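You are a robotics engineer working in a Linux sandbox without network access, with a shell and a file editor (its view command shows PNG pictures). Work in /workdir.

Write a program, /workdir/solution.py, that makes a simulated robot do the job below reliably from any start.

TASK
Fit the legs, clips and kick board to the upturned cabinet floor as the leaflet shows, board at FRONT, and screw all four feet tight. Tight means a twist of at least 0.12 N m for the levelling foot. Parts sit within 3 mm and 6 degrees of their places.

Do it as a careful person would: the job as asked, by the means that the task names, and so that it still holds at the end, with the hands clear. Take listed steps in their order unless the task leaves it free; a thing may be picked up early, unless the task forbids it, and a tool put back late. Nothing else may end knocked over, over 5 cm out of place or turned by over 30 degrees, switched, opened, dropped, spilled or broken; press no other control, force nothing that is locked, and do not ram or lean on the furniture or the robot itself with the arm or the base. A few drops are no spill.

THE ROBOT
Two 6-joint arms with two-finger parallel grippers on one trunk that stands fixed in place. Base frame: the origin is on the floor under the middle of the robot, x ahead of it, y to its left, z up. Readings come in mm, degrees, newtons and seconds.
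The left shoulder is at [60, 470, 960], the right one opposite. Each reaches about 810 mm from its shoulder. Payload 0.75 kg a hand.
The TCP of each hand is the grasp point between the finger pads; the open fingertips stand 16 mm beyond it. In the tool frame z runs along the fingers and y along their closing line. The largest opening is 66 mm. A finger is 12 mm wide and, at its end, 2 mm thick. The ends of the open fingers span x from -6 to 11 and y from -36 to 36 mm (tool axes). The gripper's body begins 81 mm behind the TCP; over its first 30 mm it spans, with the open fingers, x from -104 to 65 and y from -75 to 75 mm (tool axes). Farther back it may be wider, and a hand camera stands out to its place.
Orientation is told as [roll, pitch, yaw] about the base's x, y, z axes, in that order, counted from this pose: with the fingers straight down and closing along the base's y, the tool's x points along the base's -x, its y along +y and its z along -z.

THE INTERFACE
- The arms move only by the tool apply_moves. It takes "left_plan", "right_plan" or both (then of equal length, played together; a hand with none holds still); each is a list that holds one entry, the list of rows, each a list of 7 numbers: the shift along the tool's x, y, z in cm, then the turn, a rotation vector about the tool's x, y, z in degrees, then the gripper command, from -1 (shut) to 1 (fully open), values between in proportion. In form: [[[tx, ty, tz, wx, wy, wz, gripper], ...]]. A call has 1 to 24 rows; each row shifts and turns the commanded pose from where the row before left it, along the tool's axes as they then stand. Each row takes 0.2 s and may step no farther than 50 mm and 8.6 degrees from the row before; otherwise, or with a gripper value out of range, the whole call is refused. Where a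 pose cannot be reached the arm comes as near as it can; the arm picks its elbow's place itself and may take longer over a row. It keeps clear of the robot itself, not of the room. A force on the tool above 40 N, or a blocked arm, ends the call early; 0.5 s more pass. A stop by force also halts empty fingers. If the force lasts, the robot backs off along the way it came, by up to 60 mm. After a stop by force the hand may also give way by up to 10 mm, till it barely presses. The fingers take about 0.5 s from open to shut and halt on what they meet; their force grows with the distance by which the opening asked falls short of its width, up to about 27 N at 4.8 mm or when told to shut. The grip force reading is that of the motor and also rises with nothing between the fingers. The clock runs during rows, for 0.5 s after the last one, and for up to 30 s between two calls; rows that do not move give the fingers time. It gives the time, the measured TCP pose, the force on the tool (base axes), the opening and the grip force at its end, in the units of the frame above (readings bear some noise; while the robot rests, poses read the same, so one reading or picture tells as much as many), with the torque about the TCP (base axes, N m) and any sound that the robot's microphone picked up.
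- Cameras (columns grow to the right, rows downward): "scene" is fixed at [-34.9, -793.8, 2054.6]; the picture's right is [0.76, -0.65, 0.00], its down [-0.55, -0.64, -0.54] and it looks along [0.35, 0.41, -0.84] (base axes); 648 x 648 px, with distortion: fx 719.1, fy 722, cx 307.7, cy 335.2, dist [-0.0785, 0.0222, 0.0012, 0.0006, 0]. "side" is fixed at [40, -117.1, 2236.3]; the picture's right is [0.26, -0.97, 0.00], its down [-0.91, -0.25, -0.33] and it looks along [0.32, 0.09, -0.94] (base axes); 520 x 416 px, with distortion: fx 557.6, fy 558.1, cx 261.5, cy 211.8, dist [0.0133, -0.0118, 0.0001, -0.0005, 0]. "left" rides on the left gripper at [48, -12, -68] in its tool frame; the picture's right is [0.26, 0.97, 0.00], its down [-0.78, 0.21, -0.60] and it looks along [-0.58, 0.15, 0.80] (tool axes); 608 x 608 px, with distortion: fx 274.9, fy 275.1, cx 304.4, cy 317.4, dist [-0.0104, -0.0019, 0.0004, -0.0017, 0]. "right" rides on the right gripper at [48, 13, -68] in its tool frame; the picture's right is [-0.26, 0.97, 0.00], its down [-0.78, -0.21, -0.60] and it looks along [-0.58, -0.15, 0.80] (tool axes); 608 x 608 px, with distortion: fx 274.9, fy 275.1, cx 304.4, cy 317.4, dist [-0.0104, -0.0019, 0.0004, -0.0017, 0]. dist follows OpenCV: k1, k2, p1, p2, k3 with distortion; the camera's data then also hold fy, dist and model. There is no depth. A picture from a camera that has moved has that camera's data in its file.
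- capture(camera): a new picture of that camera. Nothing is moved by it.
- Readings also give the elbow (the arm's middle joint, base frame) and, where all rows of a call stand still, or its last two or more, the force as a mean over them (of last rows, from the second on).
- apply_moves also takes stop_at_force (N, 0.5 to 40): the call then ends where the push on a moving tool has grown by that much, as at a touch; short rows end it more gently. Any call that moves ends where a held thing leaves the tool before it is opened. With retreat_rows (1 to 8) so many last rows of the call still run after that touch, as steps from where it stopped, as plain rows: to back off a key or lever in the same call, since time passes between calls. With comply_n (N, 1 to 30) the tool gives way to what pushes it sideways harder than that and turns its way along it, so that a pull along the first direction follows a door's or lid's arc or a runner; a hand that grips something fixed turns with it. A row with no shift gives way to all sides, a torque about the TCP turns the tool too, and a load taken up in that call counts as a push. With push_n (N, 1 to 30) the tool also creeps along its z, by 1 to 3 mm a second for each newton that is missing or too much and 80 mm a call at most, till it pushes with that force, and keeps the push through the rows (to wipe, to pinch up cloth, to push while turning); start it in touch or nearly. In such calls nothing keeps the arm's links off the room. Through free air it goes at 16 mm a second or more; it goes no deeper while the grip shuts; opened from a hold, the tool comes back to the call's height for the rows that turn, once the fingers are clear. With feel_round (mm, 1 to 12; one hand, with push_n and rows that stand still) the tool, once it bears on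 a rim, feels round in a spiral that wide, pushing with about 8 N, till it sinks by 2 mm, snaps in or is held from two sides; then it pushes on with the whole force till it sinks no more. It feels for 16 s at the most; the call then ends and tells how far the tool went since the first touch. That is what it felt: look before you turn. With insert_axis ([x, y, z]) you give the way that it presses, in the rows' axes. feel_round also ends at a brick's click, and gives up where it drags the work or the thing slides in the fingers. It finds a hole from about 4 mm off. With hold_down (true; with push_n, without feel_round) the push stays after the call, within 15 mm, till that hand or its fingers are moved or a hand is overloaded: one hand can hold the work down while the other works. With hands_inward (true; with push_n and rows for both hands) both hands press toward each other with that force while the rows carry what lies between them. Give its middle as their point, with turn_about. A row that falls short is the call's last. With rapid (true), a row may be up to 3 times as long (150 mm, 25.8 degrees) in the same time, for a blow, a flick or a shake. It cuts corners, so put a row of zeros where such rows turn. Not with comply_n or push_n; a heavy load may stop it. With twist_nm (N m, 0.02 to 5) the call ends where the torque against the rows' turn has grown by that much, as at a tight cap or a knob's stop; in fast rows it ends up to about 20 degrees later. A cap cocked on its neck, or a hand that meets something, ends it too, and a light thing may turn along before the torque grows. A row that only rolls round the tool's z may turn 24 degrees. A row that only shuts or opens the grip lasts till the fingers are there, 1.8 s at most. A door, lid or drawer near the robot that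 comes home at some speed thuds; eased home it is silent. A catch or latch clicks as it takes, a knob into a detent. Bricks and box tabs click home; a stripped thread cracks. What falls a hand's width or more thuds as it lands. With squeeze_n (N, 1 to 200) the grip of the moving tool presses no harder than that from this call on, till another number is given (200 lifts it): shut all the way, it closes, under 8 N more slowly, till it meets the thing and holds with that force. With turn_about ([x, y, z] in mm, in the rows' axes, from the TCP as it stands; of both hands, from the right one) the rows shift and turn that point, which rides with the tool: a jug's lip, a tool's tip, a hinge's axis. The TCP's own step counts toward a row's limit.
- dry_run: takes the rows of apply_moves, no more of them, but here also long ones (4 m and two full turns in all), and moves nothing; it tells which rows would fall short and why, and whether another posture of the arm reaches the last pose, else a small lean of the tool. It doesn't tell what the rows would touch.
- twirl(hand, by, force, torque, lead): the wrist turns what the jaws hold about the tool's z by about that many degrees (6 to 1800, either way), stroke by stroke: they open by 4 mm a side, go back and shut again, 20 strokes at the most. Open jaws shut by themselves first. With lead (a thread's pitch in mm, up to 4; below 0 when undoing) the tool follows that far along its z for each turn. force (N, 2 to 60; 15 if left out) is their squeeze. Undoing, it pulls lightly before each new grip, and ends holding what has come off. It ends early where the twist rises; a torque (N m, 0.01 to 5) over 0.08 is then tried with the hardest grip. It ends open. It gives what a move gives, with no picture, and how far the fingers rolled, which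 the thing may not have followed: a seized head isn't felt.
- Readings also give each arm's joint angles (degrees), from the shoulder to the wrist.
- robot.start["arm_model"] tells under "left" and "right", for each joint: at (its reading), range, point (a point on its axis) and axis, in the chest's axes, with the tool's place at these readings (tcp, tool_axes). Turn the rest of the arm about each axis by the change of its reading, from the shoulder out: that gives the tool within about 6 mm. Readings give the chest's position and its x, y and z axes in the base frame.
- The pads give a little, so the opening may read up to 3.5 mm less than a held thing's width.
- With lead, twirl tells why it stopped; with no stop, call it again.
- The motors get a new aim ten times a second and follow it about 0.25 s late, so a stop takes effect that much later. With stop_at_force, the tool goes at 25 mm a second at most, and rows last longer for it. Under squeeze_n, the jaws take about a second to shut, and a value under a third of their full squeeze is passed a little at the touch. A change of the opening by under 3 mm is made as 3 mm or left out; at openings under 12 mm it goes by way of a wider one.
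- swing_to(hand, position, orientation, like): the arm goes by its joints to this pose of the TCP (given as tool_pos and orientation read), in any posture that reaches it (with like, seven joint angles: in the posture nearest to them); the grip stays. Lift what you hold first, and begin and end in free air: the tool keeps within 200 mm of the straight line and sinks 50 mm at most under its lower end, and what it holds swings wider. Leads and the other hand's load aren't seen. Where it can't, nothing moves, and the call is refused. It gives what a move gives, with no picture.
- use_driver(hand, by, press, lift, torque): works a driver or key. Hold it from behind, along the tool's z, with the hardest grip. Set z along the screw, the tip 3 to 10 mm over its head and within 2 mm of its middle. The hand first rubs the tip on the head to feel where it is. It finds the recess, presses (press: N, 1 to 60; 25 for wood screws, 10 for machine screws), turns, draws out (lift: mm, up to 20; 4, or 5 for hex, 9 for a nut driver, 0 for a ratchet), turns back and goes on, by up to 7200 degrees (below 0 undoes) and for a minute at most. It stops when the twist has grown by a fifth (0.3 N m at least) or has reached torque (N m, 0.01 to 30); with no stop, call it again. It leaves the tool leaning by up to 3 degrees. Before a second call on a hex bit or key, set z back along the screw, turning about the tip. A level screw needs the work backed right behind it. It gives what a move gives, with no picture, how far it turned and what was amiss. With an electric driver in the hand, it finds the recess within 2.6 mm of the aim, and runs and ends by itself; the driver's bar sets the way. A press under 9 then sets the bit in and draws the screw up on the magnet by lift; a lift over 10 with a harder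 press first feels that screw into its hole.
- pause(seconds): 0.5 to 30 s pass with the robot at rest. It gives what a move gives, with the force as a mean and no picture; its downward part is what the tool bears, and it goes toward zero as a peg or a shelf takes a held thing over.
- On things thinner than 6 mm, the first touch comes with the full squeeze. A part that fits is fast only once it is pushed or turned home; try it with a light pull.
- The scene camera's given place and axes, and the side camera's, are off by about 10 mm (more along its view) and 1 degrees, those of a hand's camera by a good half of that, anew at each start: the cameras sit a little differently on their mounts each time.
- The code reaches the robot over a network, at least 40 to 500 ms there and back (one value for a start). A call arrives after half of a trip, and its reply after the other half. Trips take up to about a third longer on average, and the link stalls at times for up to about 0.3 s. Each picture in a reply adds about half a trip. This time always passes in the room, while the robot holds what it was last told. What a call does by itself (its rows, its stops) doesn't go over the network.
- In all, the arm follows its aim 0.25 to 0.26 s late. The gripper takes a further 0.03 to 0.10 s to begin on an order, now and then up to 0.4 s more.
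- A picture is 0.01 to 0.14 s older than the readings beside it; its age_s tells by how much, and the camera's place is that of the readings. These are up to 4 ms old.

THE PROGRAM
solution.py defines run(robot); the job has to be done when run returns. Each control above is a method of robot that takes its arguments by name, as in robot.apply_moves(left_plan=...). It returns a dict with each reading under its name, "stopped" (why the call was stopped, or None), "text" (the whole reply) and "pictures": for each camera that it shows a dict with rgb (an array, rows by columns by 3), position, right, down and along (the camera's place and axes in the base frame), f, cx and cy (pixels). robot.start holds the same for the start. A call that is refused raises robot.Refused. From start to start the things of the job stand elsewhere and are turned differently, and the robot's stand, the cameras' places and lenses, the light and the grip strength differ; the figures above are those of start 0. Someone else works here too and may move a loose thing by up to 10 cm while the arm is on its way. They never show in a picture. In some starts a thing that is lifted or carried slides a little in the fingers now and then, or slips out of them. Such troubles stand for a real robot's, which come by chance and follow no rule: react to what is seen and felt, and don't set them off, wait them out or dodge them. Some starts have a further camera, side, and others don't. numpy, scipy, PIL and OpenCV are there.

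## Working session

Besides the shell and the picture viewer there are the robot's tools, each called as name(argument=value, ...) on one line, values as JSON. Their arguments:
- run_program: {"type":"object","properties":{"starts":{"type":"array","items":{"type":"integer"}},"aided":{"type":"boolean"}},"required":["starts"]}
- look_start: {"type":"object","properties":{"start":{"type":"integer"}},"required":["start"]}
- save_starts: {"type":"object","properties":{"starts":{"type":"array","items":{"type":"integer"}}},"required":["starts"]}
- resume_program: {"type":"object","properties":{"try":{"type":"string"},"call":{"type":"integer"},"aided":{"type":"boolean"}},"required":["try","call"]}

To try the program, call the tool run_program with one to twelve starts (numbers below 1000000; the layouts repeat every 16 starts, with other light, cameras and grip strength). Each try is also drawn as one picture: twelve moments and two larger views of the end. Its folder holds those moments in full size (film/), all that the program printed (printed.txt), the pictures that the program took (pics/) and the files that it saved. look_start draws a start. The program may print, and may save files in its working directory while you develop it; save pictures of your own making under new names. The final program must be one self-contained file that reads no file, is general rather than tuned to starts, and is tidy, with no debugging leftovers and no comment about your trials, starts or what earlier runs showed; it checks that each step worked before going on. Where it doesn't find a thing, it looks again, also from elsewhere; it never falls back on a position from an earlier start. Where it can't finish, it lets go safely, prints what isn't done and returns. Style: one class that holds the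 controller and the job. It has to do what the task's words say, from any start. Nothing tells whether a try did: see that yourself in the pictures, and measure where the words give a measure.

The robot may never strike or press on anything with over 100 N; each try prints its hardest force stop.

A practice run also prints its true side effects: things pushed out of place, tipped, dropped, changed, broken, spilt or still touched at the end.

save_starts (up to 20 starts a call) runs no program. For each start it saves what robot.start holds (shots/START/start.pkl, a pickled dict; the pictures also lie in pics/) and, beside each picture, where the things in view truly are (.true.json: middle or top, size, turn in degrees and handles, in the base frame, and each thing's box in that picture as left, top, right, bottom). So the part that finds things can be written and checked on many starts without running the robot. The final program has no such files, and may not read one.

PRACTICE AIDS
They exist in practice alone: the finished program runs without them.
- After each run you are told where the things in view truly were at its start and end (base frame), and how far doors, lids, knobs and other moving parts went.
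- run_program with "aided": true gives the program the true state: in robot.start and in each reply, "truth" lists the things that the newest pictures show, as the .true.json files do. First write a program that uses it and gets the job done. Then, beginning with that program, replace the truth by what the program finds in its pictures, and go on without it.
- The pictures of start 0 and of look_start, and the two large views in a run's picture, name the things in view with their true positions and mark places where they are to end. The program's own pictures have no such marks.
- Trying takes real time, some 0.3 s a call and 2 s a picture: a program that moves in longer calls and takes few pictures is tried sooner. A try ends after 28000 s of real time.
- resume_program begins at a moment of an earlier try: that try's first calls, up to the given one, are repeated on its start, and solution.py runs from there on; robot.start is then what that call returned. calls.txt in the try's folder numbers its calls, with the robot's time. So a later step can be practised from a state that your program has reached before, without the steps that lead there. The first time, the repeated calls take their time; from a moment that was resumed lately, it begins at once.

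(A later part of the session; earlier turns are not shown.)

```bash
cd /workdir; cp solution_028.py solution.py; grep -v "again\|settle\|in hand" runs/032_start1009/debug.txt | cut -c1-190 | head -150
```

```text
[4] strokes right 9.34 90 90 tilt 30.0
[7]   look 7 right 8.6s pa0:0.92/237 re1:0.66/145 le3:0.86/21 le4:1.00/25 le5:0.26/23 cl6:0.27/82? cl7:0.84/55 bo8:0.68/151 fo9:1.00/44 fo10:0.93/58 fo11:0.79/108 fo12:0.92/63
[7]       true lL z22 t1 lR z22 t0 cL z42 t2 cR z48 t2 bR z20 t18 | board [array([  3.4,  -1.2,   2.4,  -0.7, -11.4,   1.2])]
[10]   look 10 right 5.5s pa0:0.97/150 re1:0.83/24 le3:0.95/22 le5:0.42/31 cl6:0.29/86?? bo8:0.57/144 fo9:1.00/46 fo10:0.75/53 fo11:0.83/112 fo12:0.84/64
[10]       true lL z22 t1 lR z22 t0 cL z42 t2 cR z48 t2 bR z20 t18 | board [array([  3.9,  -0.9,   2.7,  -0.5, -11.6,   1. ])]
[12]    width 50.5 4.7
[13]    stroke 89.84 [ 2.34 -4.48  0.56] 50.2 [-6.4, -8.2, 5.1] [-0.02, 0.14, -0.01]
[15]   look 15 right 2.0s pa0:0.95/144 le3:0.88/25 le5:0.31/29 cl6:0.33/90??? bo8:0.57/152 fo9:0.79/52 fo10:0.60/47 fo11:0.77/111 fo12:0.83/60
[15]       true lL z22 t1 lR z22 t0 cL z42 t2 cR z48 t3 bR z20 t18 | board [array([  4.1,  -0.5,   2.6,  -0.4, -11.9,   0.9])]
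[16] inspect right 7.27
[18]   look 18 right 4.9s pa0:0.96/311 re1:0.83/48 le2:1.00/28 le3:0.95/43 le5:0.56/27 cl6:0.38/50 bo8:0.99/148 fo9:0.86/112 fo10:0.58/52 fo11:0.86/110 fo12:0.94/67
[18]       true lL z22 t1 lR z22 t0 cL z42 t2 cR z48 t3 bR z20 t18 | board [array([ 10.2,   0.3,   2.3,  -0.1, -18.6,   0.7])]
[18] inspect left 8.63
[21]   look 21 left 1.5s pa0:0.97/341 re1:0.72/140 le3:0.68/28 le4:0.42/24 cl7:0.87/63 bo8:0.80/152 fo10:0.88/116 fo11:0.79/89 fo12:0.77/65
[21]       true lL z22 t1 lR z22 t0 cL z42 t2 cR z48 t3 bR z20 t18 | board [array([ 10. ,  -0.4,   2.8,  -0.1, -18.4,   0.7])]
[21]    offset front board [ 10.04  -0.42   2.75  -0.12 -18.45   0.69] 0.8 152
[21] SETBACK the board has tipped
[23] plan front board [483.96  90.17 770.71] left 6.93 tilt 5.0 z 78.26 None
[25]     seed foot [329. 104.] 0.11 38
[25]     seed clip [ 656. -682.] 0.53 51
[25]   look 25 left 3.0s pa0:0.99/199 le5:0.57/28 cl6:0.38/48 cl7:0.86/36 bo8:0.82/50 fo12:0.97/59
[25]       true lL z22 t1 lR z22 t0 cL z42 t2 cR z48 t3 bR z20 t18 | board [array([ 10. ,  -0.4,   2.6,  -0.1, -18.5,   0.7])]
[25]    approach [ 0.07  0.01 -0.14  0.02 -0.05  0.04] 40.0
[29]   look 29 left 1.8s pa0:0.92/101 le5:0.77/22 cl6:0.32/25 cl7:0.76/25 bo8:0.70/47 fo12:0.82/62
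[29]       true lL z22 t1 lR z22 t0 cL z42 t2 cR z48 t3 bR z20 t18 | board [array([ 10. ,  -0.3,   2.6,  -0.1, -18.5,   0.7])]
[31]    width 15.6 26.9
[31] CHECKPOINT held_front_board call 31 time 2153.0
[34]    pressed [ 1.16 -0.71  0.23] [-8.2, 7.9, 7.3]
[37] inspect right 9.99
[40]   look 40 right 3.1s pa0:0.95/238 re1:0.52/89 le2:1.00/28 le3:0.95/43 le5:0.57/28 cl6:0.97/60 bo8:0.92/107 fo9:0.86/114 fo10:0.74/50 fo11:0.89/110 fo12:0.97/67
[40]       true lL z22 t0 lR z22 t0 cL z42 t0 cR z42 t0 bR z18 t0 | board [array([ 2.4,  0.5, -0.6,  0.4, -0.6,  0.3])]
[40] inspect left 9.01
[43]   look 43 left 1.5s pa0:0.95/431 re1:0.81/72 le2:0.81/36 le3:0.95/22 le5:0.93/28 cl6:1.00/69 cl7:0.87/61 bo8:0.93/257 fo9:0.93/54 fo10:0.86/58 fo11:0.94/83 fo12:0.83/93
[43]       true lL z22 t0 lR z22 t0 cL z42 t0 cR z42 t0 bR z18 t0 | board [array([ 1.5, -1.5,  0.3,  0.1, -0.1,  0.2])]
[43]    offset front board [ 1.48 -1.49  0.33  0.1  -0.12  0.25] 0.93 257
[43] SETBACK the front board does not sit right
[45] plan front board [475.83  89.72 768.32] left 2.54 tilt 10.0 z 78.52 None
[47]     seed leg [335.  98.] 0.34 68
[47]     seed foot [338. 110.] 0.06 54
[47]   look 47 left 1.7s pa0:0.96/139 le5:0.71/28 cl6:1.00/61 bo8:0.78/59 fo12:0.89/75
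[47]       true lL z22 t0 lR z22 t0 cL z42 t0 cR z42 t0 bR z18 t0 | board [array([ 1.5, -1.5,  0.3,  0.1, -0.2,  0.3])]
[47]    approach [-0.01 -0.05 -0.02 -0.02 -0.04  0.06] 32.08
[51]   look 51 left 0.9s pa0:0.99/72 le5:0.67/30 cl6:1.00/47 bo8:0.72/46 fo12:0.80/84
[51]       true lL z22 t0 lR z22 t0 cL z42 t0 cR z42 t0 bR z18 t0 | board [array([ 1.5, -1.5,  0.3,  0.1, -0.2,  0.3])]
[55]    width 15.6 27.0
[55] CHECKPOINT held_front_board call 55 time 2204.4
[59]    pressed [0.83 0.19 0.27] [10.0, -8.3, 11.3]
[62] inspect right 9.58
[65]   look 65 right 3.4s pa0:0.96/279 re1:0.58/102 le2:1.00/28 le3:0.90/42 le5:0.70/30 cl6:0.98/64 bo8:0.94/117 fo9:0.86/114 fo10:0.82/57 fo11:0.83/109 fo12:0.99/74
[65]       true lL z22 t0 lR z22 t0 cL z42 t0 cR z42 t0 bR z18 t0 | board [array([ 2.3, -0.5,  1. ,  0.3, -0.8,  0. ])]
[65] inspect left 9.0
[68]   look 68 left 3.4s pa0:0.96/430 re1:0.84/89 le2:0.84/37 le3:0.95/22 le5:0.77/30 cl6:1.00/64 cl7:0.92/60 bo8:0.89/257 fo9:0.87/54 fo10:0.83/58 fo11:0.91/80 fo12:0.71/97
[68]       true lL z22 t0 lR z22 t0 cL z42 t0 cR z42 t0 bR z18 t0 | board [array([ 1.4, -1. ,  0.9,  0.2, -0.1,  0.1])]
[68]    offset front board [ 1.39 -0.96  0.86  0.17 -0.12  0.11] 0.89 257
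[68] CHECKPOINT front_board call 68 time 2235.6
[70] strokes right 9.97 90 100 tilt 35.0
[73]   look 73 right 3.1s pa0:0.98/224 re1:0.61/131 le3:0.82/22 le4:0.96/24 le5:0.50/24 cl6:0.94/70 cl7:0.94/49 bo8:0.93/109 fo10:0.98/56 fo11:0.87/105 fo12:0.80/60
[73]       true lL z22 t0 lR z22 t0 cL z42 t0 cR z42 t0 bR z18 t0 | board [array([ 1.3, -0.9,  0.1,  0.1, -0. ,  0.1])]
[76]   look 76 right 1.2s pa0:0.96/136 re1:0.62/26 le3:0.83/24 le5:0.56/27 cl6:0.92/60 bo8:0.87/120 fo9:1.00/40 fo10:0.77/56 fo11:0.82/112 fo12:0.74/68
[76]       true lL z22 t0 lR z22 t0 cL z42 t0 cR z42 t0 bR z18 t0 | board [array([ 1.3, -0.7,  0. ,  0.1,  0. ,  0.1])]
[78]    width 51.3 6.7
[79]    stroke 99.95 [ 0.77 -3.43  0.63] 50.9 [-17.7, -24.6, 1.4] [0.21, -0.23, 0.19]
[81]   look 81 right 0.9s pa0:0.98/125 le3:0.88/25 le5:0.53/30 cl6:0.85/59 bo8:0.86/117 fo9:0.97/36 fo10:0.56/55 fo11:0.88/112 fo12:0.73/71
[81]       true lL z22 t0 lR z22 t0 cL z42 t0 cR z42 t0 bR z18 t0 | board [array([ 1.3, -0.7,  0. ,  0.1,  0. ,  0. ])]
[81]    foot 99.95 [ -58.19 -105.31   86.53] 0.29 0.73 0 0.0
[82]    width 50.9 6.7
[83]    stroke 99.77 [ 1.7  -3.41  0.51] 50.5 [-14.1, -20.5, 3.3] [0.31, -0.11, 0.22]
[85]   look 85 right 1.2s pa0:0.98/124 le3:0.84/25 le5:0.48/29 cl6:0.91/58 bo8:0.84/114 fo9:0.98/41 fo10:0.60/45 fo11:0.88/113 fo12:0.77/71
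[85]       true lL z22 t0 lR z22 t0 cL z42 t0 cR z42 t0 bR z18 t0 | board [array([ 1.3, -0.6,  0. ,  0.1,  0. ,  0. ])]
[85]    foot 199.72 [ -58.12 -105.34   85.71] 0.42 0.77 0 0.0
[87]    width 50.2 6.1
[88]    stroke 100.14 [ 0.45 -1.56  0.2 ] 50.2 [-18.0, -24.3, 3.6] [0.17, -0.21, 0.23]
[90]   look 90 right 1.3s pa0:0.96/126 le3:0.88/24 le5:0.50/28 cl6:0.84/58 bo8:0.87/121 fo9:0.94/33 fo10:0.64/55 fo11:0.82/112 fo12:0.81/70
[90]       true lL z22 t0 lR z22 t0 cL z42 t0 cR z42 t0 bR z18 t0 | board [array([ 1.4, -0.6,  0. ,  0.1, -0. , -0. ])]
[90]    foot 299.86 [ -58.13 -105.39   84.88] 0.49 0.81 0 0.0
[95]    width 50.9 5.7
[96]    stroke 100.08 [ 0.66 -2.84  0.51] 50.5 [-17.0, -24.0, 3.5] [0.29, -0.03, 0.25]
[98]   look 98 right 0.9s pa0:0.98/136 re1:0.68/25 le3:0.85/26 le5:0.38/26 cl6:0.80/60 bo8:0.90/122 fo9:0.94/36 fo10:0.65/55 fo11:0.84/112 fo12:0.74/69
[98]       true lL z22 t0 lR z22 t0 cL z42 t0 cR z42 t0 bR z18 t0 | board [array([ 1.4, -0.5,  0. ,  0.1, -0. , -0. ])]
[98]    foot 399.94 [ -58.24 -105.33   83.93] 0.46 0.74 0 0.0
[99]    width 50.5 9.6
[101]    stroke 99.65 [1.61 0.5  0.19] 50.5 [-9.4, -13.6, 5.8] [-0.02, 0.02, 0.13]
[103]   look 103 right 1.0s pa0:0.94/122 le3:0.92/25 le5:0.52/27 cl6:0.88/56 bo8:0.72/110 fo9:0.97/37 fo10:0.53/38 fo11:0.76/115 fo12:0.73/70
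[103]       true lL z22 t0 lR z22 t0 cL z42 t0 cR z42 t0 bR z18 t0 | board [array([ 1.3, -0.5,  0. ,  0.1, -0. , -0. ])]
[103]    foot 499.59 [ -58.25 -105.23   83.11] 0.45 0.73 0 99.65
[105]    width 50.9 9.4
[107]    stroke 99.33 [ 1.82 -0.53  0.56] 50.9 [-2.1, -4.1, 6.2] [0.01, 0.09, 0.29]
[109]   look 109 right 2.5s pa0:0.95/139 re1:0.61/31 le3:0.88/25 le5:0.38/26 cl6:0.90/59 bo8:0.69/121 fo9:0.94/34 fo10:0.60/55 fo11:0.91/113 fo12:0.80/76
[109]       true lL z22 t0 lR z22 t0 cL z42 t0 cR z42 t0 bR z18 t0 | board [array([ 1.4, -0.5,  0. ,  0.2, -0. , -0. ])]
[109]    foot 598.92 [ -58.39 -105.29   82.37] 0.37 0.8 0 198.99
[111]    width 50.9 9.1
[113]    stroke 99.19 [ 2.23 -6.28  1.06] 50.2 [-11.5, -17.1, 2.4] [0.19, -0.05, 0.55]
[115]   look 115 right 1.1s pa0:0.98/124 re1:0.70/23 le3:0.88/24 le5:0.44/25 cl6:0.73/59 bo8:0.80/123 fo9:0.93/43 fo10:0.56/54 fo11:0.85/113 fo12:0.78/67
[115]       true lL z22 t0 lR z22 t0 cL z42 t0 cR z42 t0 bR z18 t0 | board [array([ 1.4, -0.5,  0. ,  0.2, -0. , -0. ])]
[115]    foot 698.11 [ -58.38 -105.21   82.16] 0.43 0.78 0 298.17
[116]    width 50.9 9.8
[117] !! stopped: stopped in row 7 (right hand): the torque grew by the amount asked; the commanded pose is now the measured one
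[118]    stroke 19.56 [1.88 2.06 0.7 ] 50.5 [4.2, 3.8, 3.3] [0.05, 0.02, -0.05]
[120]   look 120 right 1.4s pa0:0.95/125 le3:0.88/25 le5:0.48/25 cl6:0.78/55 bo8:0.73/115 fo9:1.00/44 fo10:0.59/39 fo11:0.80/114 fo12:0.78/72
[120]       true lL z22 t0 lR z22 t0 cL z42 t0 cR z42 t0 bR z18 t0 | board [array([ 1.4, -0.5,  0. ,  0.2, -0. , -0. ])]
[120]    foot 748.11 [ -58.47 -105.16   82.15] 0.38 0.78 1 317.74
[122]    width 50.9 9.7
[123]    stroke 43.51 [ 1.21 -2.74  0.13] 50.2 [5.3, 5.8, -0.5] [-0.06, 0.23, 0.19]
[125]   look 125 right 1.3s pa0:0.95/130 le3:0.92/24 le5:0.46/24 cl6:0.64/56 bo8:0.73/124 fo9:1.00/44 fo10:0.67/55 fo11:0.83/112 fo12:0.70/70
[125]       true lL z22 t0 lR z22 t0 cL z42 t0 cR z42 t0 bR z18 t0 | board [array([ 1.3, -0.5,  0. ,  0.2, -0. , -0. ])]
[125]    foot 798.11 [ -58.49 -105.14   82.15] 0.46 0.7 1 361.25
[126]    width 50.9 9.0
[127] !! stopped: stopped in row 8 (right hand): the torque grew by the amount asked; the commanded pose is now the measured one
[128]    stroke 20.1 [2.98 1.48 0.56] 50.5 [3.9, 5.0, 1.9] [0.14, -0.12, -0.07]
[130]   look 130 right 0.8s pa0:0.95/128 re1:0.88/17 le3:0.88/25 le5:0.38/24 cl6:0.80/56 bo8:0.73/123 fo9:1.00/35 fo10:0.67/55 fo11:0.87/111 fo12:0.77/69
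[130]       true lL z22 t0 lR z22 t0 cL z42 t0 cR z42 t0 bR z18 t0 | board [array([ 1.4, -0.5,  0. ,  0.2, -0. , -0. ])]
[130]    foot 848.11 [ -58.4  -105.17   82.17] 0.7 0.77 2 381.35
[131] CHECKPOINT tight_front_right_foot call 131 time 2424.6
[131] inspect right 9.36
[133]   look 133 right 2.6s pa0:0.97/287 re1:0.55/87 le2:1.00/28 le3:0.95/42 le5:0.50/22 cl6:0.98/63 bo8:0.96/115 fo9:0.87/113 fo10:0.71/58 fo11:0.90/110 fo12:0.89/72
[133]       true lL z22 t0 lR z22 t0 cL z42 t0 cR z42 t0 bR z18 t0 | board [array([ 2.2,  0.1, -0. ,  0.4, -0.6, -0. ])]
[133] inspect left 9.23
[136]   look 136 left 1.6s pa0:0.95/435 re1:0.78/90 le2:0.78/36 le3:0.95/22 le5:0.83/24 cl6:0.94/69 cl7:0.90/59 bo8:0.92/260 fo9:0.92/50 fo10:0.84/61 fo11:0.88/77 fo12:0.73/100
[136]       true lL z22 t0 lR z22 t0 cL z42 t0 cR z42 t0 bR z18 t0 | board [array([ 1.4, -0.5,  0.4,  0.2, -0.1,  0. ])]
[136]    offset front board [ 1.4  -0.52  0.38  0.23 -0.14  0.03] 0.92 260
```

```bash
cd /workdir && ls && cat final.sh build.sh && wc -l src/*
```

```text
__pycache__
an1.py
an2.py
ba2.pkl
build.sh
calib.pkl
cams007.pkl
dev
ed.py
final.sh
fits.py
geo.pkl
mont.py
mv.py
offs.sh
par.sh
pics
resume.txt
runs
seg.sh
shots
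solution.py
solution_026.py
solution_028.py
src
src_bak1
src_bak_015
src_bak_018
src_bak_020
src_bak_023
src_bak_024
src_bak_025
src_bak_026
src_bak_028
start0
sum.sh
summ.py
tr.py
v
why.sh
#!/bin/bash
# final.sh -> the final program, without the development calls
cd /workdir; cat src/*.py | grep -vE '^\s*(log|checkpoint)\(' > solution.py; python3 -m py_compile solution.py && wc -l solution.py
awk 'length>120 {print FNR": "length}' solution.py; grep -nE '(^|[^.a-z_])(log|checkpoint|open|pickle|truth)\b' solution.py
#!/bin/bash
# build.sh            -> the final program;   build.sh dev/a.py dev/b.py -> with development files appended
cd /workdir; cat src/*.py "$@" > solution.py; python3 -m py_compile solution.py && wc -l solution.py
   168 src/10_geometry.py
   289 src/20_shapes.py
   224 src/30_pictures.py
    95 src/32_seeds.py
    23 src/35_routes.py
   222 src/40_state.py
   183 src/50_motion.py
   291 src/60_seeing.py
   175 src/70_planning.py
   445 src/80_handling.py
  2115 total
```

```bash
cd /workdir && cat src/80_handling.py
```

```text
    # ------------------------------------------------------------ finding the parts

    def park(self, arm):
        if not arm.parked:
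            self.travel(arm, hand_pose((260, 450 * arm.outward, 1040), 0, 0))
            arm.parked = True

    def use(self, arm):
        for other in self.arms:
            if other is not arm:
                self.park(other)

    def view_from(self, arm, position, heading, tilt):
        self.use(arm)
        self.travel(arm, hand_pose(np.multiply(position, (1, arm.outward, 1)), heading * arm.outward, tilt),
                    None if arm.held else FULL_OPENING)
        return self.capture(arm)

    def lacking(self):
        return [kind for kind, count in COUNTS.items()
                if sum(thing.fitted or not thing.doubt for thing in self.all_of(kind)) < count]

    def survey(self):
        """Finds where each hand's camera truly sits, and what is on the table."""
        for arm in self.arms:
            self.take_over(arm)
        studied = []
        for arm in self.arms:
            self.set_fingers(arm, FULL_OPENING)
            first = self.capture(arm)
            views = [self.view_from(arm, *place) for place in SURVEY]
            arm.mount = calibrate_mount(views + [first], arm.told_mount)
            log('mount', arm.side, untwist(inv(arm.told_mount) @ arm.mount))
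            for view in views:
                self.study(arm, view, self.lacking() or ['clip'])
                studied.append((arm, arm.q, view))
            self.moved_to(arm, self.read_pose(arm.side))
        self.bare[:] = 0
        for arm, q, view in studied:
            self.map_table(view, self.true_tool(arm, q) @ arm.mount)
        self.search(COUNTS)
        self.surveyed = True
        checkpoint(self, 'surveyed')

    def search(self, needed):
        """Looks for lacking parts around where one was last missed, and everywhere for a needed one."""
        def remoteness(arm, place):
            in_view = np.multiply(place[0][:2], (1, arm.outward)) + (30, 0)
            return np.linalg.norm(in_view - self.lost_at) + 60 * arm.parked

        places = sorted(((arm, place) for arm in self.arms for place in SEARCH), key=lambda pair: remoteness(*pair))
        fresh, self.sought_at = self.lost_at is not self.sought_at, self.lost_at
        for k, (arm, place) in enumerate(places):
            if not set(self.lacking()) & set(COUNTS if fresh and k < 4 else needed):
                return
            log('search', self.lacking())
            self.study(arm, self.view_from(arm, *place), self.lacking())

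    # ------------------------------------------------------------ handling the parts

    def approach(self, arm, thing, grip):
        """Looks at the thing from above its grip; False if it isn't as the plan took it to be."""
        part, planned = PARTS[thing.kind], self.pose_of(thing)
        self.use(arm)
        self.travel(arm, raised(planned @ grip, part.hover, slant(planned)), part.opening)
        self.look(arm, ('leg', 'foot', 'clip'))
        if not (self.knows(thing) and self.seen(thing) and max(thing.share, thing.trust) > 0.56):
            self.forget(thing)
            self.disproved.append(planned)
            raise Setback(f'a {thing.kind} is not where it was')
        change, tool = untwist(inv(planned) @ self.pose_of(thing)), self.pose_of(thing) @ grip
        room = self.room(arm, tool[None], part.opening, self.obstacles(thing)).min()
        log('   approach', change, room)
        return np.linalg.norm(change[:3]) < 12 and np.linalg.norm(change[3:]) < 8 and room > 1.5

    def grasp(self, arm, thing, grip):
        """Takes hold of the thing from above its grip."""
        part, seen = PARTS[thing.kind], self.pose_of(thing)
        self.settle(arm, raised(seen @ grip, part.hover, slant(seen)), 2.5, 8, 2)
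        self.sink(arm, raised(seen @ grip, 5, slant(seen)), slant(seen))
        self.look(arm)
        if self.missed(thing) or not self.knows(thing):
            raise Setback(f'a {thing.kind} is not between the fingers')
        if thing.kind == 'leg':
            grip = upright((0, 0, 0), yaw_of(inv(self.pose_of(thing)) @ seen)) @ grip
        self.settle(arm, self.pose_of(thing) @ grip, 1.0, 1.5)
        self.set_fingers(arm, 0, squeeze_n=200)
        log('   width', self.width(arm), self.reading[arm.side + '_grasp_force'])
        if not part.widths[0] < self.width(arm) < part.widths[1]:
            self.forget(thing)
            raise Setback(f'the fingers did not close on a {thing.kind}')
        self.reparent(thing, arm)
        self.loosen(thing, (0.4, 2, 0.4, 1, 1, 1), self.pose_of(arm))
        ends = [(0, y, grip[2, 3]) for y in ((-40, 40) if thing.kind == 'board' else [0])]
        self.constrain(thing, lambda T: apply(T, ends)[:, 1], [0.4] * len(ends))
        arm.held, thing.fitted = thing, False

    def lift(self, arm):
        self.rise(arm, 12)
        self.look(arm)

    def tool_at(self, arm, place, height):
        """The tool's pose at which the thing in the hand is this high over a place on the panel."""
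        return raised(self.pose_of(self.panel) @ place, height) @ inv(arm.held.local)

    def carry(self, arm, place, height):
        """Brings the thing in the hand over a place, with a first look from above all that stands there."""
        self.check_reach(arm, self.tool_at(arm, place, 0))
        clear = max(height, 120 - place[2, 3])
        self.travel(arm, self.tool_at(arm, place, clear))
        self.look(arm, at_panel=True)
        if clear > height:
            self.shift(arm, self.tool_at(arm, place, height))
            self.look(arm, at_panel=True)

    def release(self, arm, height=30):
        thing = arm.held
        self.relax(arm)
        self.reparent(thing, self.panel)
        arm.held = None
        self.set_fingers(arm, PARTS[thing.kind].opening)
        self.loosen(thing, (0.7, 0.7, 1, 2, 2, 1.5))
        self.loosen(self.panel, (0.5, 0.5, 0, 0, 0, 0.2))
        self.rise(arm, height)

    def land(self, arm, place, push, slack):
        """Pushes the thing in the hand home and lets go; it may stop short if it sank in the fingers."""
        for force in (push, 2 * push + 3):
            left = self.press(arm, self.tool_at(arm, place, 0), force)
            if left < 2.5:
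                break
        if left > slack:
            raise Setback(f'a {arm.held.kind} does not come down')
        self.loosen(arm.held, (0, 0, max(left, 0), 0, 0, 0))
        self.release(arm)

    def set_down(self, arm, spot):
        """Stands the thing in the hand at a spot that is given on the panel."""
        thing = arm.held
        self.carry(arm, spot, 20)
        self.settle(arm, self.tool_at(arm, spot, 8), 2, 4)
        self.land(arm, spot, 1, 16)
        self.lay(thing, spot)
        if apply(spot, HULLS[thing.kind])[:, 2].min() < PANEL_TOP / 2:
            self.reparent(thing, None)
        self.look(arm)

    def put_aside(self, arm):
        """Stands the thing in the hand at a good spot nearby; if the grip doesn't allow that, lays it down."""
        def remoteness(spot):
            return np.linalg.norm(spot[:3, 3] - here) / 60 + 15 * (not stands(spot))

        here = self.pose_of(arm.held)[:3, 3]
        if self.panel.doubt:
            self.rise(arm, max(0, TABLE_Z + 150 - here[2]))
            self.search(['panel'])
            self.use(arm)
        panel, best = self.pose_of(self.panel), Record(cost=np.inf)
        seats = [(step.kind, panel @ step.place) for step in self.steps]
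        for spot in sorted(self.spots(arm.held), key=remoteness):
            if remoteness(spot) < best.cost and self.is_free(arm.held, spot, seats):
                place, cost = self.best_like(arm, inv(panel) @ spot)
                if cost + remoteness(spot) < best.cost:
                    best = Record(cost=cost + remoteness(spot), place=place)
        if best.cost == np.inf:
            raise Setback(f'there is no room for a {arm.held.kind}')
        self.set_down(arm, best.place)

    def offset(self, step, thing):
        """The step's place, turned as the thing is where that doesn't show, and the thing's twist from it."""
        T, period = inv(self.pose_of(self.panel)) @ self.pose_of(thing), PARTS[step.kind].period
        place = step.place @ upright((0, 0, 0), period * round(yaw_of(T) / period) * (period < 360))
        return place, untwist(inv(place) @ T)

    def threaded(self, step, thing):
        """Whether the thing is past all that it may catch on, if not quite in the step's place."""
        point = PIVOT * (step.kind == 'board')
        return np.abs(apply(twist(self.offset(step, thing)[1]), point) - point).max() < 7 and stands(self.pose_of(thing))

    def choose(self, step):
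        """The loose part that is easiest to bring to the step's place, with its first carry."""
        def rank(thing):
            T = self.pose_of(thing)
            here, there = self.family_costs(thing, T), self.family_costs(thing, goal)
            effort = min((here + there).min(), here.min() + min(there.min(), 100) + 2 * DETOUR)
            return gaps(thing.kind, T, goal[None, :3, 3])[0] > 30, stands(T), effort

        goal = self.pose_of(self.panel) @ step.place
        known = sorted(self.all_of(step.kind), key=lambda thing: (not thing.fitted, thing.doubt, -thing.trust))
        loose = [thing for thing in known[:COUNTS[step.kind]] if not (thing.fitted or thing.doubt)]
        for thing in sorted(loose, key=rank):
            plan = self.plan_route(thing, goal, step.tried)
            if plan.cost < np.inf:
                return thing, plan
        raise Setback(f'no {step.kind} can be brought to its place')

    def fetch(self, step):
        """Gets a part into a hand that can put it in; gives that arm and the pose to bring it to."""
        for _ in range(8):
            thing, plan = self.choose(step)
            log('plan', step.name, self.pose_of(thing)[:3, 3], plan.arm.side, plan.cost, 'tilt', np.degrees(np.arccos(-plan.grip[2, 2])), 'z', plan.grip[2, 3], None if plan.spot is None else untwist(inv(self.pose_of(self.panel)) @ plan.spot))
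            place = step.place if plan.spot is None else inv(self.pose_of(self.panel)) @ plan.spot
            if self.approach(plan.arm, thing, plan.grip):
                self.grasp(plan.arm, thing, plan.grip)
                if plan.spot is None and self.threaded(step, thing):
                    return plan.arm, self.offset(step, thing)[0]
                self.lift(plan.arm)
                place, cost = self.best_like(plan.arm, place)
                log('   like', cost)
                if cost == np.inf:
                    self.put_aside(plan.arm)
                elif plan.spot is None:
                    step.tried.append(plan.hold)
                    return plan.arm, place
                else:
                    self.set_down(plan.arm, place)
        raise Setback(f'no {step.kind} came to hand')

    def lower(self, arm, place, top, ahead):
        """Lowers the thing in the hand past a height at which it may catch, that far toward FRONT
        from its place; gives the place, turned as it went in."""
        part, angle = PARTS[arm.held.kind], 0.5 if arm.held.kind == 'board' else 1
        for x, y, turn in (retry for retry in RETRIES if part.wiggle or not retry[2]):
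            aim = pose((1.7 * x - ahead, 1.7 * y, 0)) @ place @ upright((0, 0, 0), part.wiggle * turn)
            self.shift(arm, self.tool_at(arm, aim, top + 7), 10)
            self.look(arm, at_panel=True)
            self.settle(arm, self.tool_at(arm, aim, top + 5), 0.6 + ahead / 4, 2.5, angle)
            if any(self.press(arm, self.tool_at(arm, aim, top - 8), push) < 4 for push in (1, 6)):
                return place @ upright((0, 0, 0), part.wiggle * turn)
            self.relax(arm)
            self.loosen(self.panel, (0.5, 0.5, 0, 0, 0, 0.2))
            self.loosen(arm.held, (0.3, 0.1, 0.3, 0.3, 1, 0.3), self.pose_of(arm))
            self.loosen(arm.held, (0, 0, 1.5, 0, 0, 0))
        raise Setback(f'a {arm.held.kind} does not go in')

    def in_place(self, step, thing):
        """Whether the thing was last seen in the step's place; if so, it counts as fitted there."""
        if not self.knows(thing) or thing.doubt:
            return False
        if thing.parent is not self.panel:
            self.reparent(thing, self.panel)
        (place, error), (*sideways, upward, angle) = self.offset(step, thing), PARTS[step.kind].limits
        log('   offset', step.name, error, thing.share, thing.points)
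        turned = np.linalg.norm(error[3:5] if step.kind in ('leg', 'foot') else error[3:])
        aside = np.linalg.norm(error[:2] / np.add(sideways, 0.1 * step.failures))
        pinned = step.kind == 'clip' and self.board_step.thing is not None
        thing.fitted = aside < 1 and error[2] < upward and turned < angle + 6 * pinned
        if thing.fitted:
            self.constrain(thing, lambda T: untwist(inv(place) @ T), SEATED[step.kind])
        return thing.fitted

    def inspect(self):
        """Takes a fresh look at the clips and the board, and opens again the steps whose parts are
        out of place; once a foot is on, the clips are held fast by it."""
        footed = any(step.thing for step in self.steps if step.kind == 'foot')
        steps = [step for step in self.steps
                 if step.thing and (step.kind == 'board' or step.kind == 'clip' and not footed)]
        for step in steps:
            step.thing.fitted = False
        for step in self.steps:
            if step.thing and step.kind in DISTURBED:
                self.loosen(step.thing, DISTURBED[step.kind])
        for clip in [step for step in self.steps if step.thing and step.kind == 'clip']:
            things = [clip.thing] + [step.thing for step in steps if step.kind == 'board']
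            plan = self.plan_view(apply(self.pose_of(self.panel) @ clip.place, (-EYE, 0, 14)), things)
            if plan.cost == np.inf:
                raise Setback(f'no hand can look at the {clip.name}')
            log('inspect', plan.arm.side, plan.cost)
            self.use(plan.arm)
            self.travel(plan.arm, plan.tool, FULL_OPENING)
            self.look(plan.arm, at_panel=True)
        for step in steps:
            if not self.in_place(step, step.thing):
                step.thing, step.done, step.failures = None, False, step.failures + step.done

    def eyes_off(self):
        """By how much the eyes of both clips lie off their places."""
        return np.mean([apply(step.thing.local, (-EYE, 0, 0)) - apply(step.place, (-EYE, 0, 0))
                        for step in self.steps if step.kind == 'clip'], 0) * (1, 1, 0)

    def put_in(self, step):
        arm, place = self.fetch(step)
        thing, part = arm.held, PARTS[step.kind]
        checkpoint(self, 'held ' + step.name)
        if not self.threaded(step, thing):
            aim = pose(self.eyes_off()) @ place if step.kind == 'board' else place
            self.carry(arm, aim, part.catches[0][0] + 20)
            for catch in part.catches:
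                aim = self.lower(arm, aim, *catch)
            place = place if step.kind == 'board' else aim
        elif step.kind == 'board':
            self.guide(arm, self.tool_at(arm, place, 2))
        if self.miss(arm, self.tool_at(arm, place, 0))[1] > 14:
            self.sink(arm, self.tool_at(arm, place, 8))
        self.land(arm, place, part.push, part.slack)
        if step.kind == 'board':
            step.thing = thing
            self.inspect()
        else:
            self.loosen(thing, (0, 0, 4 if step.kind == 'foot' else 1, 0, 0, 0))
            self.look(arm, at_panel=True)
            step.thing = thing if self.in_place(step, thing) else None
        if step.thing is None:
            raise Setback(f'the {step.name} does not sit right')

    def screw(self, step):
        """Turns a foot down in strokes until it is seen to be down and has stopped the hand twice."""
        foot, plan = step.thing, self.plan_strokes(step.thing)
        if plan.cost == np.inf:
            raise Setback(f'no hand can turn the {step.name}')
        arm, axis = plan.arm, step.place[:2, 3]
        log('strokes', arm.side, plan.cost, plan.first, plan.span, 'tilt', np.degrees(np.arccos(-plan.grip[2, 2])))

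        def tool(turned, lead=0.0):
            middle = apply(self.pose_of(self.panel), (*axis, foot.local[2, 3] - lead * turned / 360))
            return upright(middle, plan.first - turned) @ plan.grip

        def stroke(start, end, pace, lead=0.0):
            return [self.joints_for(arm, tool(angle, lead))
                    for angle in np.linspace(start, end, int(abs(end - start) / pace) + 2)[1:]]

        self.use(arm)
        self.travel(arm, raised(tool(0), 30), FULL_OPENING)
        self.look(arm)
        self.settle(arm, raised(tool(0), 30), 2.5, 8, 2)
        self.sink(arm, raised(tool(0), 3))
        self.look(arm)
        turned, idle, stops = 0, 0, 0
        while turned < 2200 and foot.doubt < 2:
            last = stops or foot.local[2, 3] < FOOT_END + 0.8 + PITCH * plan.span / 360
            self.settle(arm, tool(0), 1.5, 1.8, 3)
            self.set_fingers(arm, 0, 5, squeeze_n=TIGHTENING if last else RUNNING)
            log('   width', self.width(arm), self.reading[arm.side + '_grasp_force'])
            if abs(self.width(arm) - 50) > 5:
                break
            path = stroke(0, min(plan.span, 44) if stops else plan.span, 4 if last else 7, PITCH)
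            stopped = 'torque grew' in self.bear_on(arm, path, 1.5 if last else 2.5, twist_nm=TIGHT)
            angle = -wrapped(yaw_of(self.pose_of(arm) @ inv(tool(0))))
            log('   stroke', angle, np.array(self.miss(arm, tool(angle))), self.width(arm), self.reading[arm.side + '_force'], self.reading[arm.side + '_ft_torque'])
            foot.local = raised(foot.local, -np.clip(foot.local[2, 3] - FOOT_END, 0, PITCH * angle / 360))
            self.follow(arm, stroke(angle, 0, 8)[:-1] + self.dip(arm, tool(0), tool(0)), FULL_OPENING)
            self.trim(arm, tool(0))
            self.loosen(foot, (0.1, 0.1, 0.6, 0.7, 0.7, 0), self.pose_of(self.panel) @ pose((*axis, SOCKET_TOP)))
            self.constrain(foot, lambda T: (*(T[:2, 3] - axis), *T[2, :2]), (2, 2, 0.04, 0.04))
            self.loosen(self.panel, (0.4, 0.4, 0, 0, 0, 0.3))
            self.look(arm)
            if self.board_step.thing.local[2, 2] < 0.99:
                self.rise(arm, 30)
                self.inspect()
                raise Setback('the board has tipped')
            down = foot.local[2, 3] < FOOT_END + 1.2
            turned, idle, stops = turned + max(angle, 50), (idle + angle) * down, (stops + stopped) * down
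            log('   foot', turned, foot.local[:3, 3], lean_of(foot.local), foot.share, stops, idle)
            if down and (stops > 1 or idle > 540) and np.linalg.norm(foot.local[:2, 3] - axis) < 4:
                self.rise(arm, 30)
                return
        raise Setback(f'the {step.name} does not come tight')

    # ------------------------------------------------------------ the job

    def free(self, arm):
        """Empties a hand after a setback and lifts it clear; a part that is nearly in its place stays there."""
        if arm.held and any(self.threaded(step, arm.held) for step in self.steps if step.kind == arm.held.kind):
            self.release(arm)
        elif arm.held:
            self.put_aside(arm)
        elif not arm.parked:
            self.set_fingers(arm, max(arm.opening, min(self.width(arm) + 20, FULL_OPENING)))
            self.rise(arm, max(0, TABLE_Z + 150 - self.pose_of(arm)[2, 3]))

    def let_down(self, arm):
        """Lowers what is still in the hand until it bears on something, and lets go."""
        if arm.held:
            lowest = apply(self.pose_of(arm.held), HULLS[arm.held.kind])[:, 2].min()
            with suppress(Setback):
                self.sink(arm, raised(self.pose_of(arm), TABLE_Z - lowest))
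            self.release(arm)

    def clear_board(self):
        """Takes the board out of its place, where it would be in the way of the parts below it."""
        step = self.board_step
        for board in self.all_of('board'):
            if np.linalg.norm(self.offset(step, board)[1][:2]) < 20:
                step.thing, step.done, board.fitted = None, False, False
                plan = self.plan_route(board, self.pose_of(board))
                if plan.cost == np.inf or not self.approach(plan.arm, board, plan.grip):
                    raise Setback('the board cannot be taken out')
                self.grasp(plan.arm, board, plan.grip)
                self.lift(plan.arm)
                self.put_aside(plan.arm)
                self.inspect()

    def do(self, step):
        if not self.surveyed:
            self.survey()
        for arm in self.arms if step.failures else ():
            self.free(arm)
        self.search(('panel', step.kind) if step.failures else ['panel'])
        if not self.all_of('panel'):
            raise Setback('the panel is not found')
        if step.kind == 'clip':
            self.clear_board()
        if step.thing is None or not step.thing.fitted:
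            self.put_in(step)
            checkpoint(self, step.name)
        if step.kind == 'foot':
            self.screw(step)
            checkpoint(self, 'tight ' + step.name)
            if all(other.done or other is step for other in self.steps):
                self.inspect()
        step.done = True

    def assemble(self):
        """Takes the steps in the leaflet's order, and each one again after a setback."""
        while not all(step.done for step in self.steps):
            step = next(step for step in self.steps if not step.done)
            if step.failures > PATIENCE:
                raise Setback(f'too many setbacks with the {step.name}')
            try:
                self.do(step)
            except Setback as setback:
                step.failures += 1
                log('SETBACK', setback)
                print(f'Setback with the {step.name}: {setback}.')

    def work(self):
        """Does the job; however that ends, the hands are left empty and clear."""
        try:
            self.assemble()
        except Exception as reason:
            print(f'Gave up: {reason}.')
            for arm in self.arms:
                for action in (self.free, self.let_down):
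                    with suppress(Exception):
                        action(arm)
        for arm in self.arms:
            with suppress(Setback, self.robot.Refused):
                self.park(arm)
        undone = [step.name for step in self.steps if not step.done]
        print(f'Not done: {", ".join(undone)}.' if undone else 'All parts are in place and all feet are tight.')


def run(robot):
    Fitter(robot).work()
```

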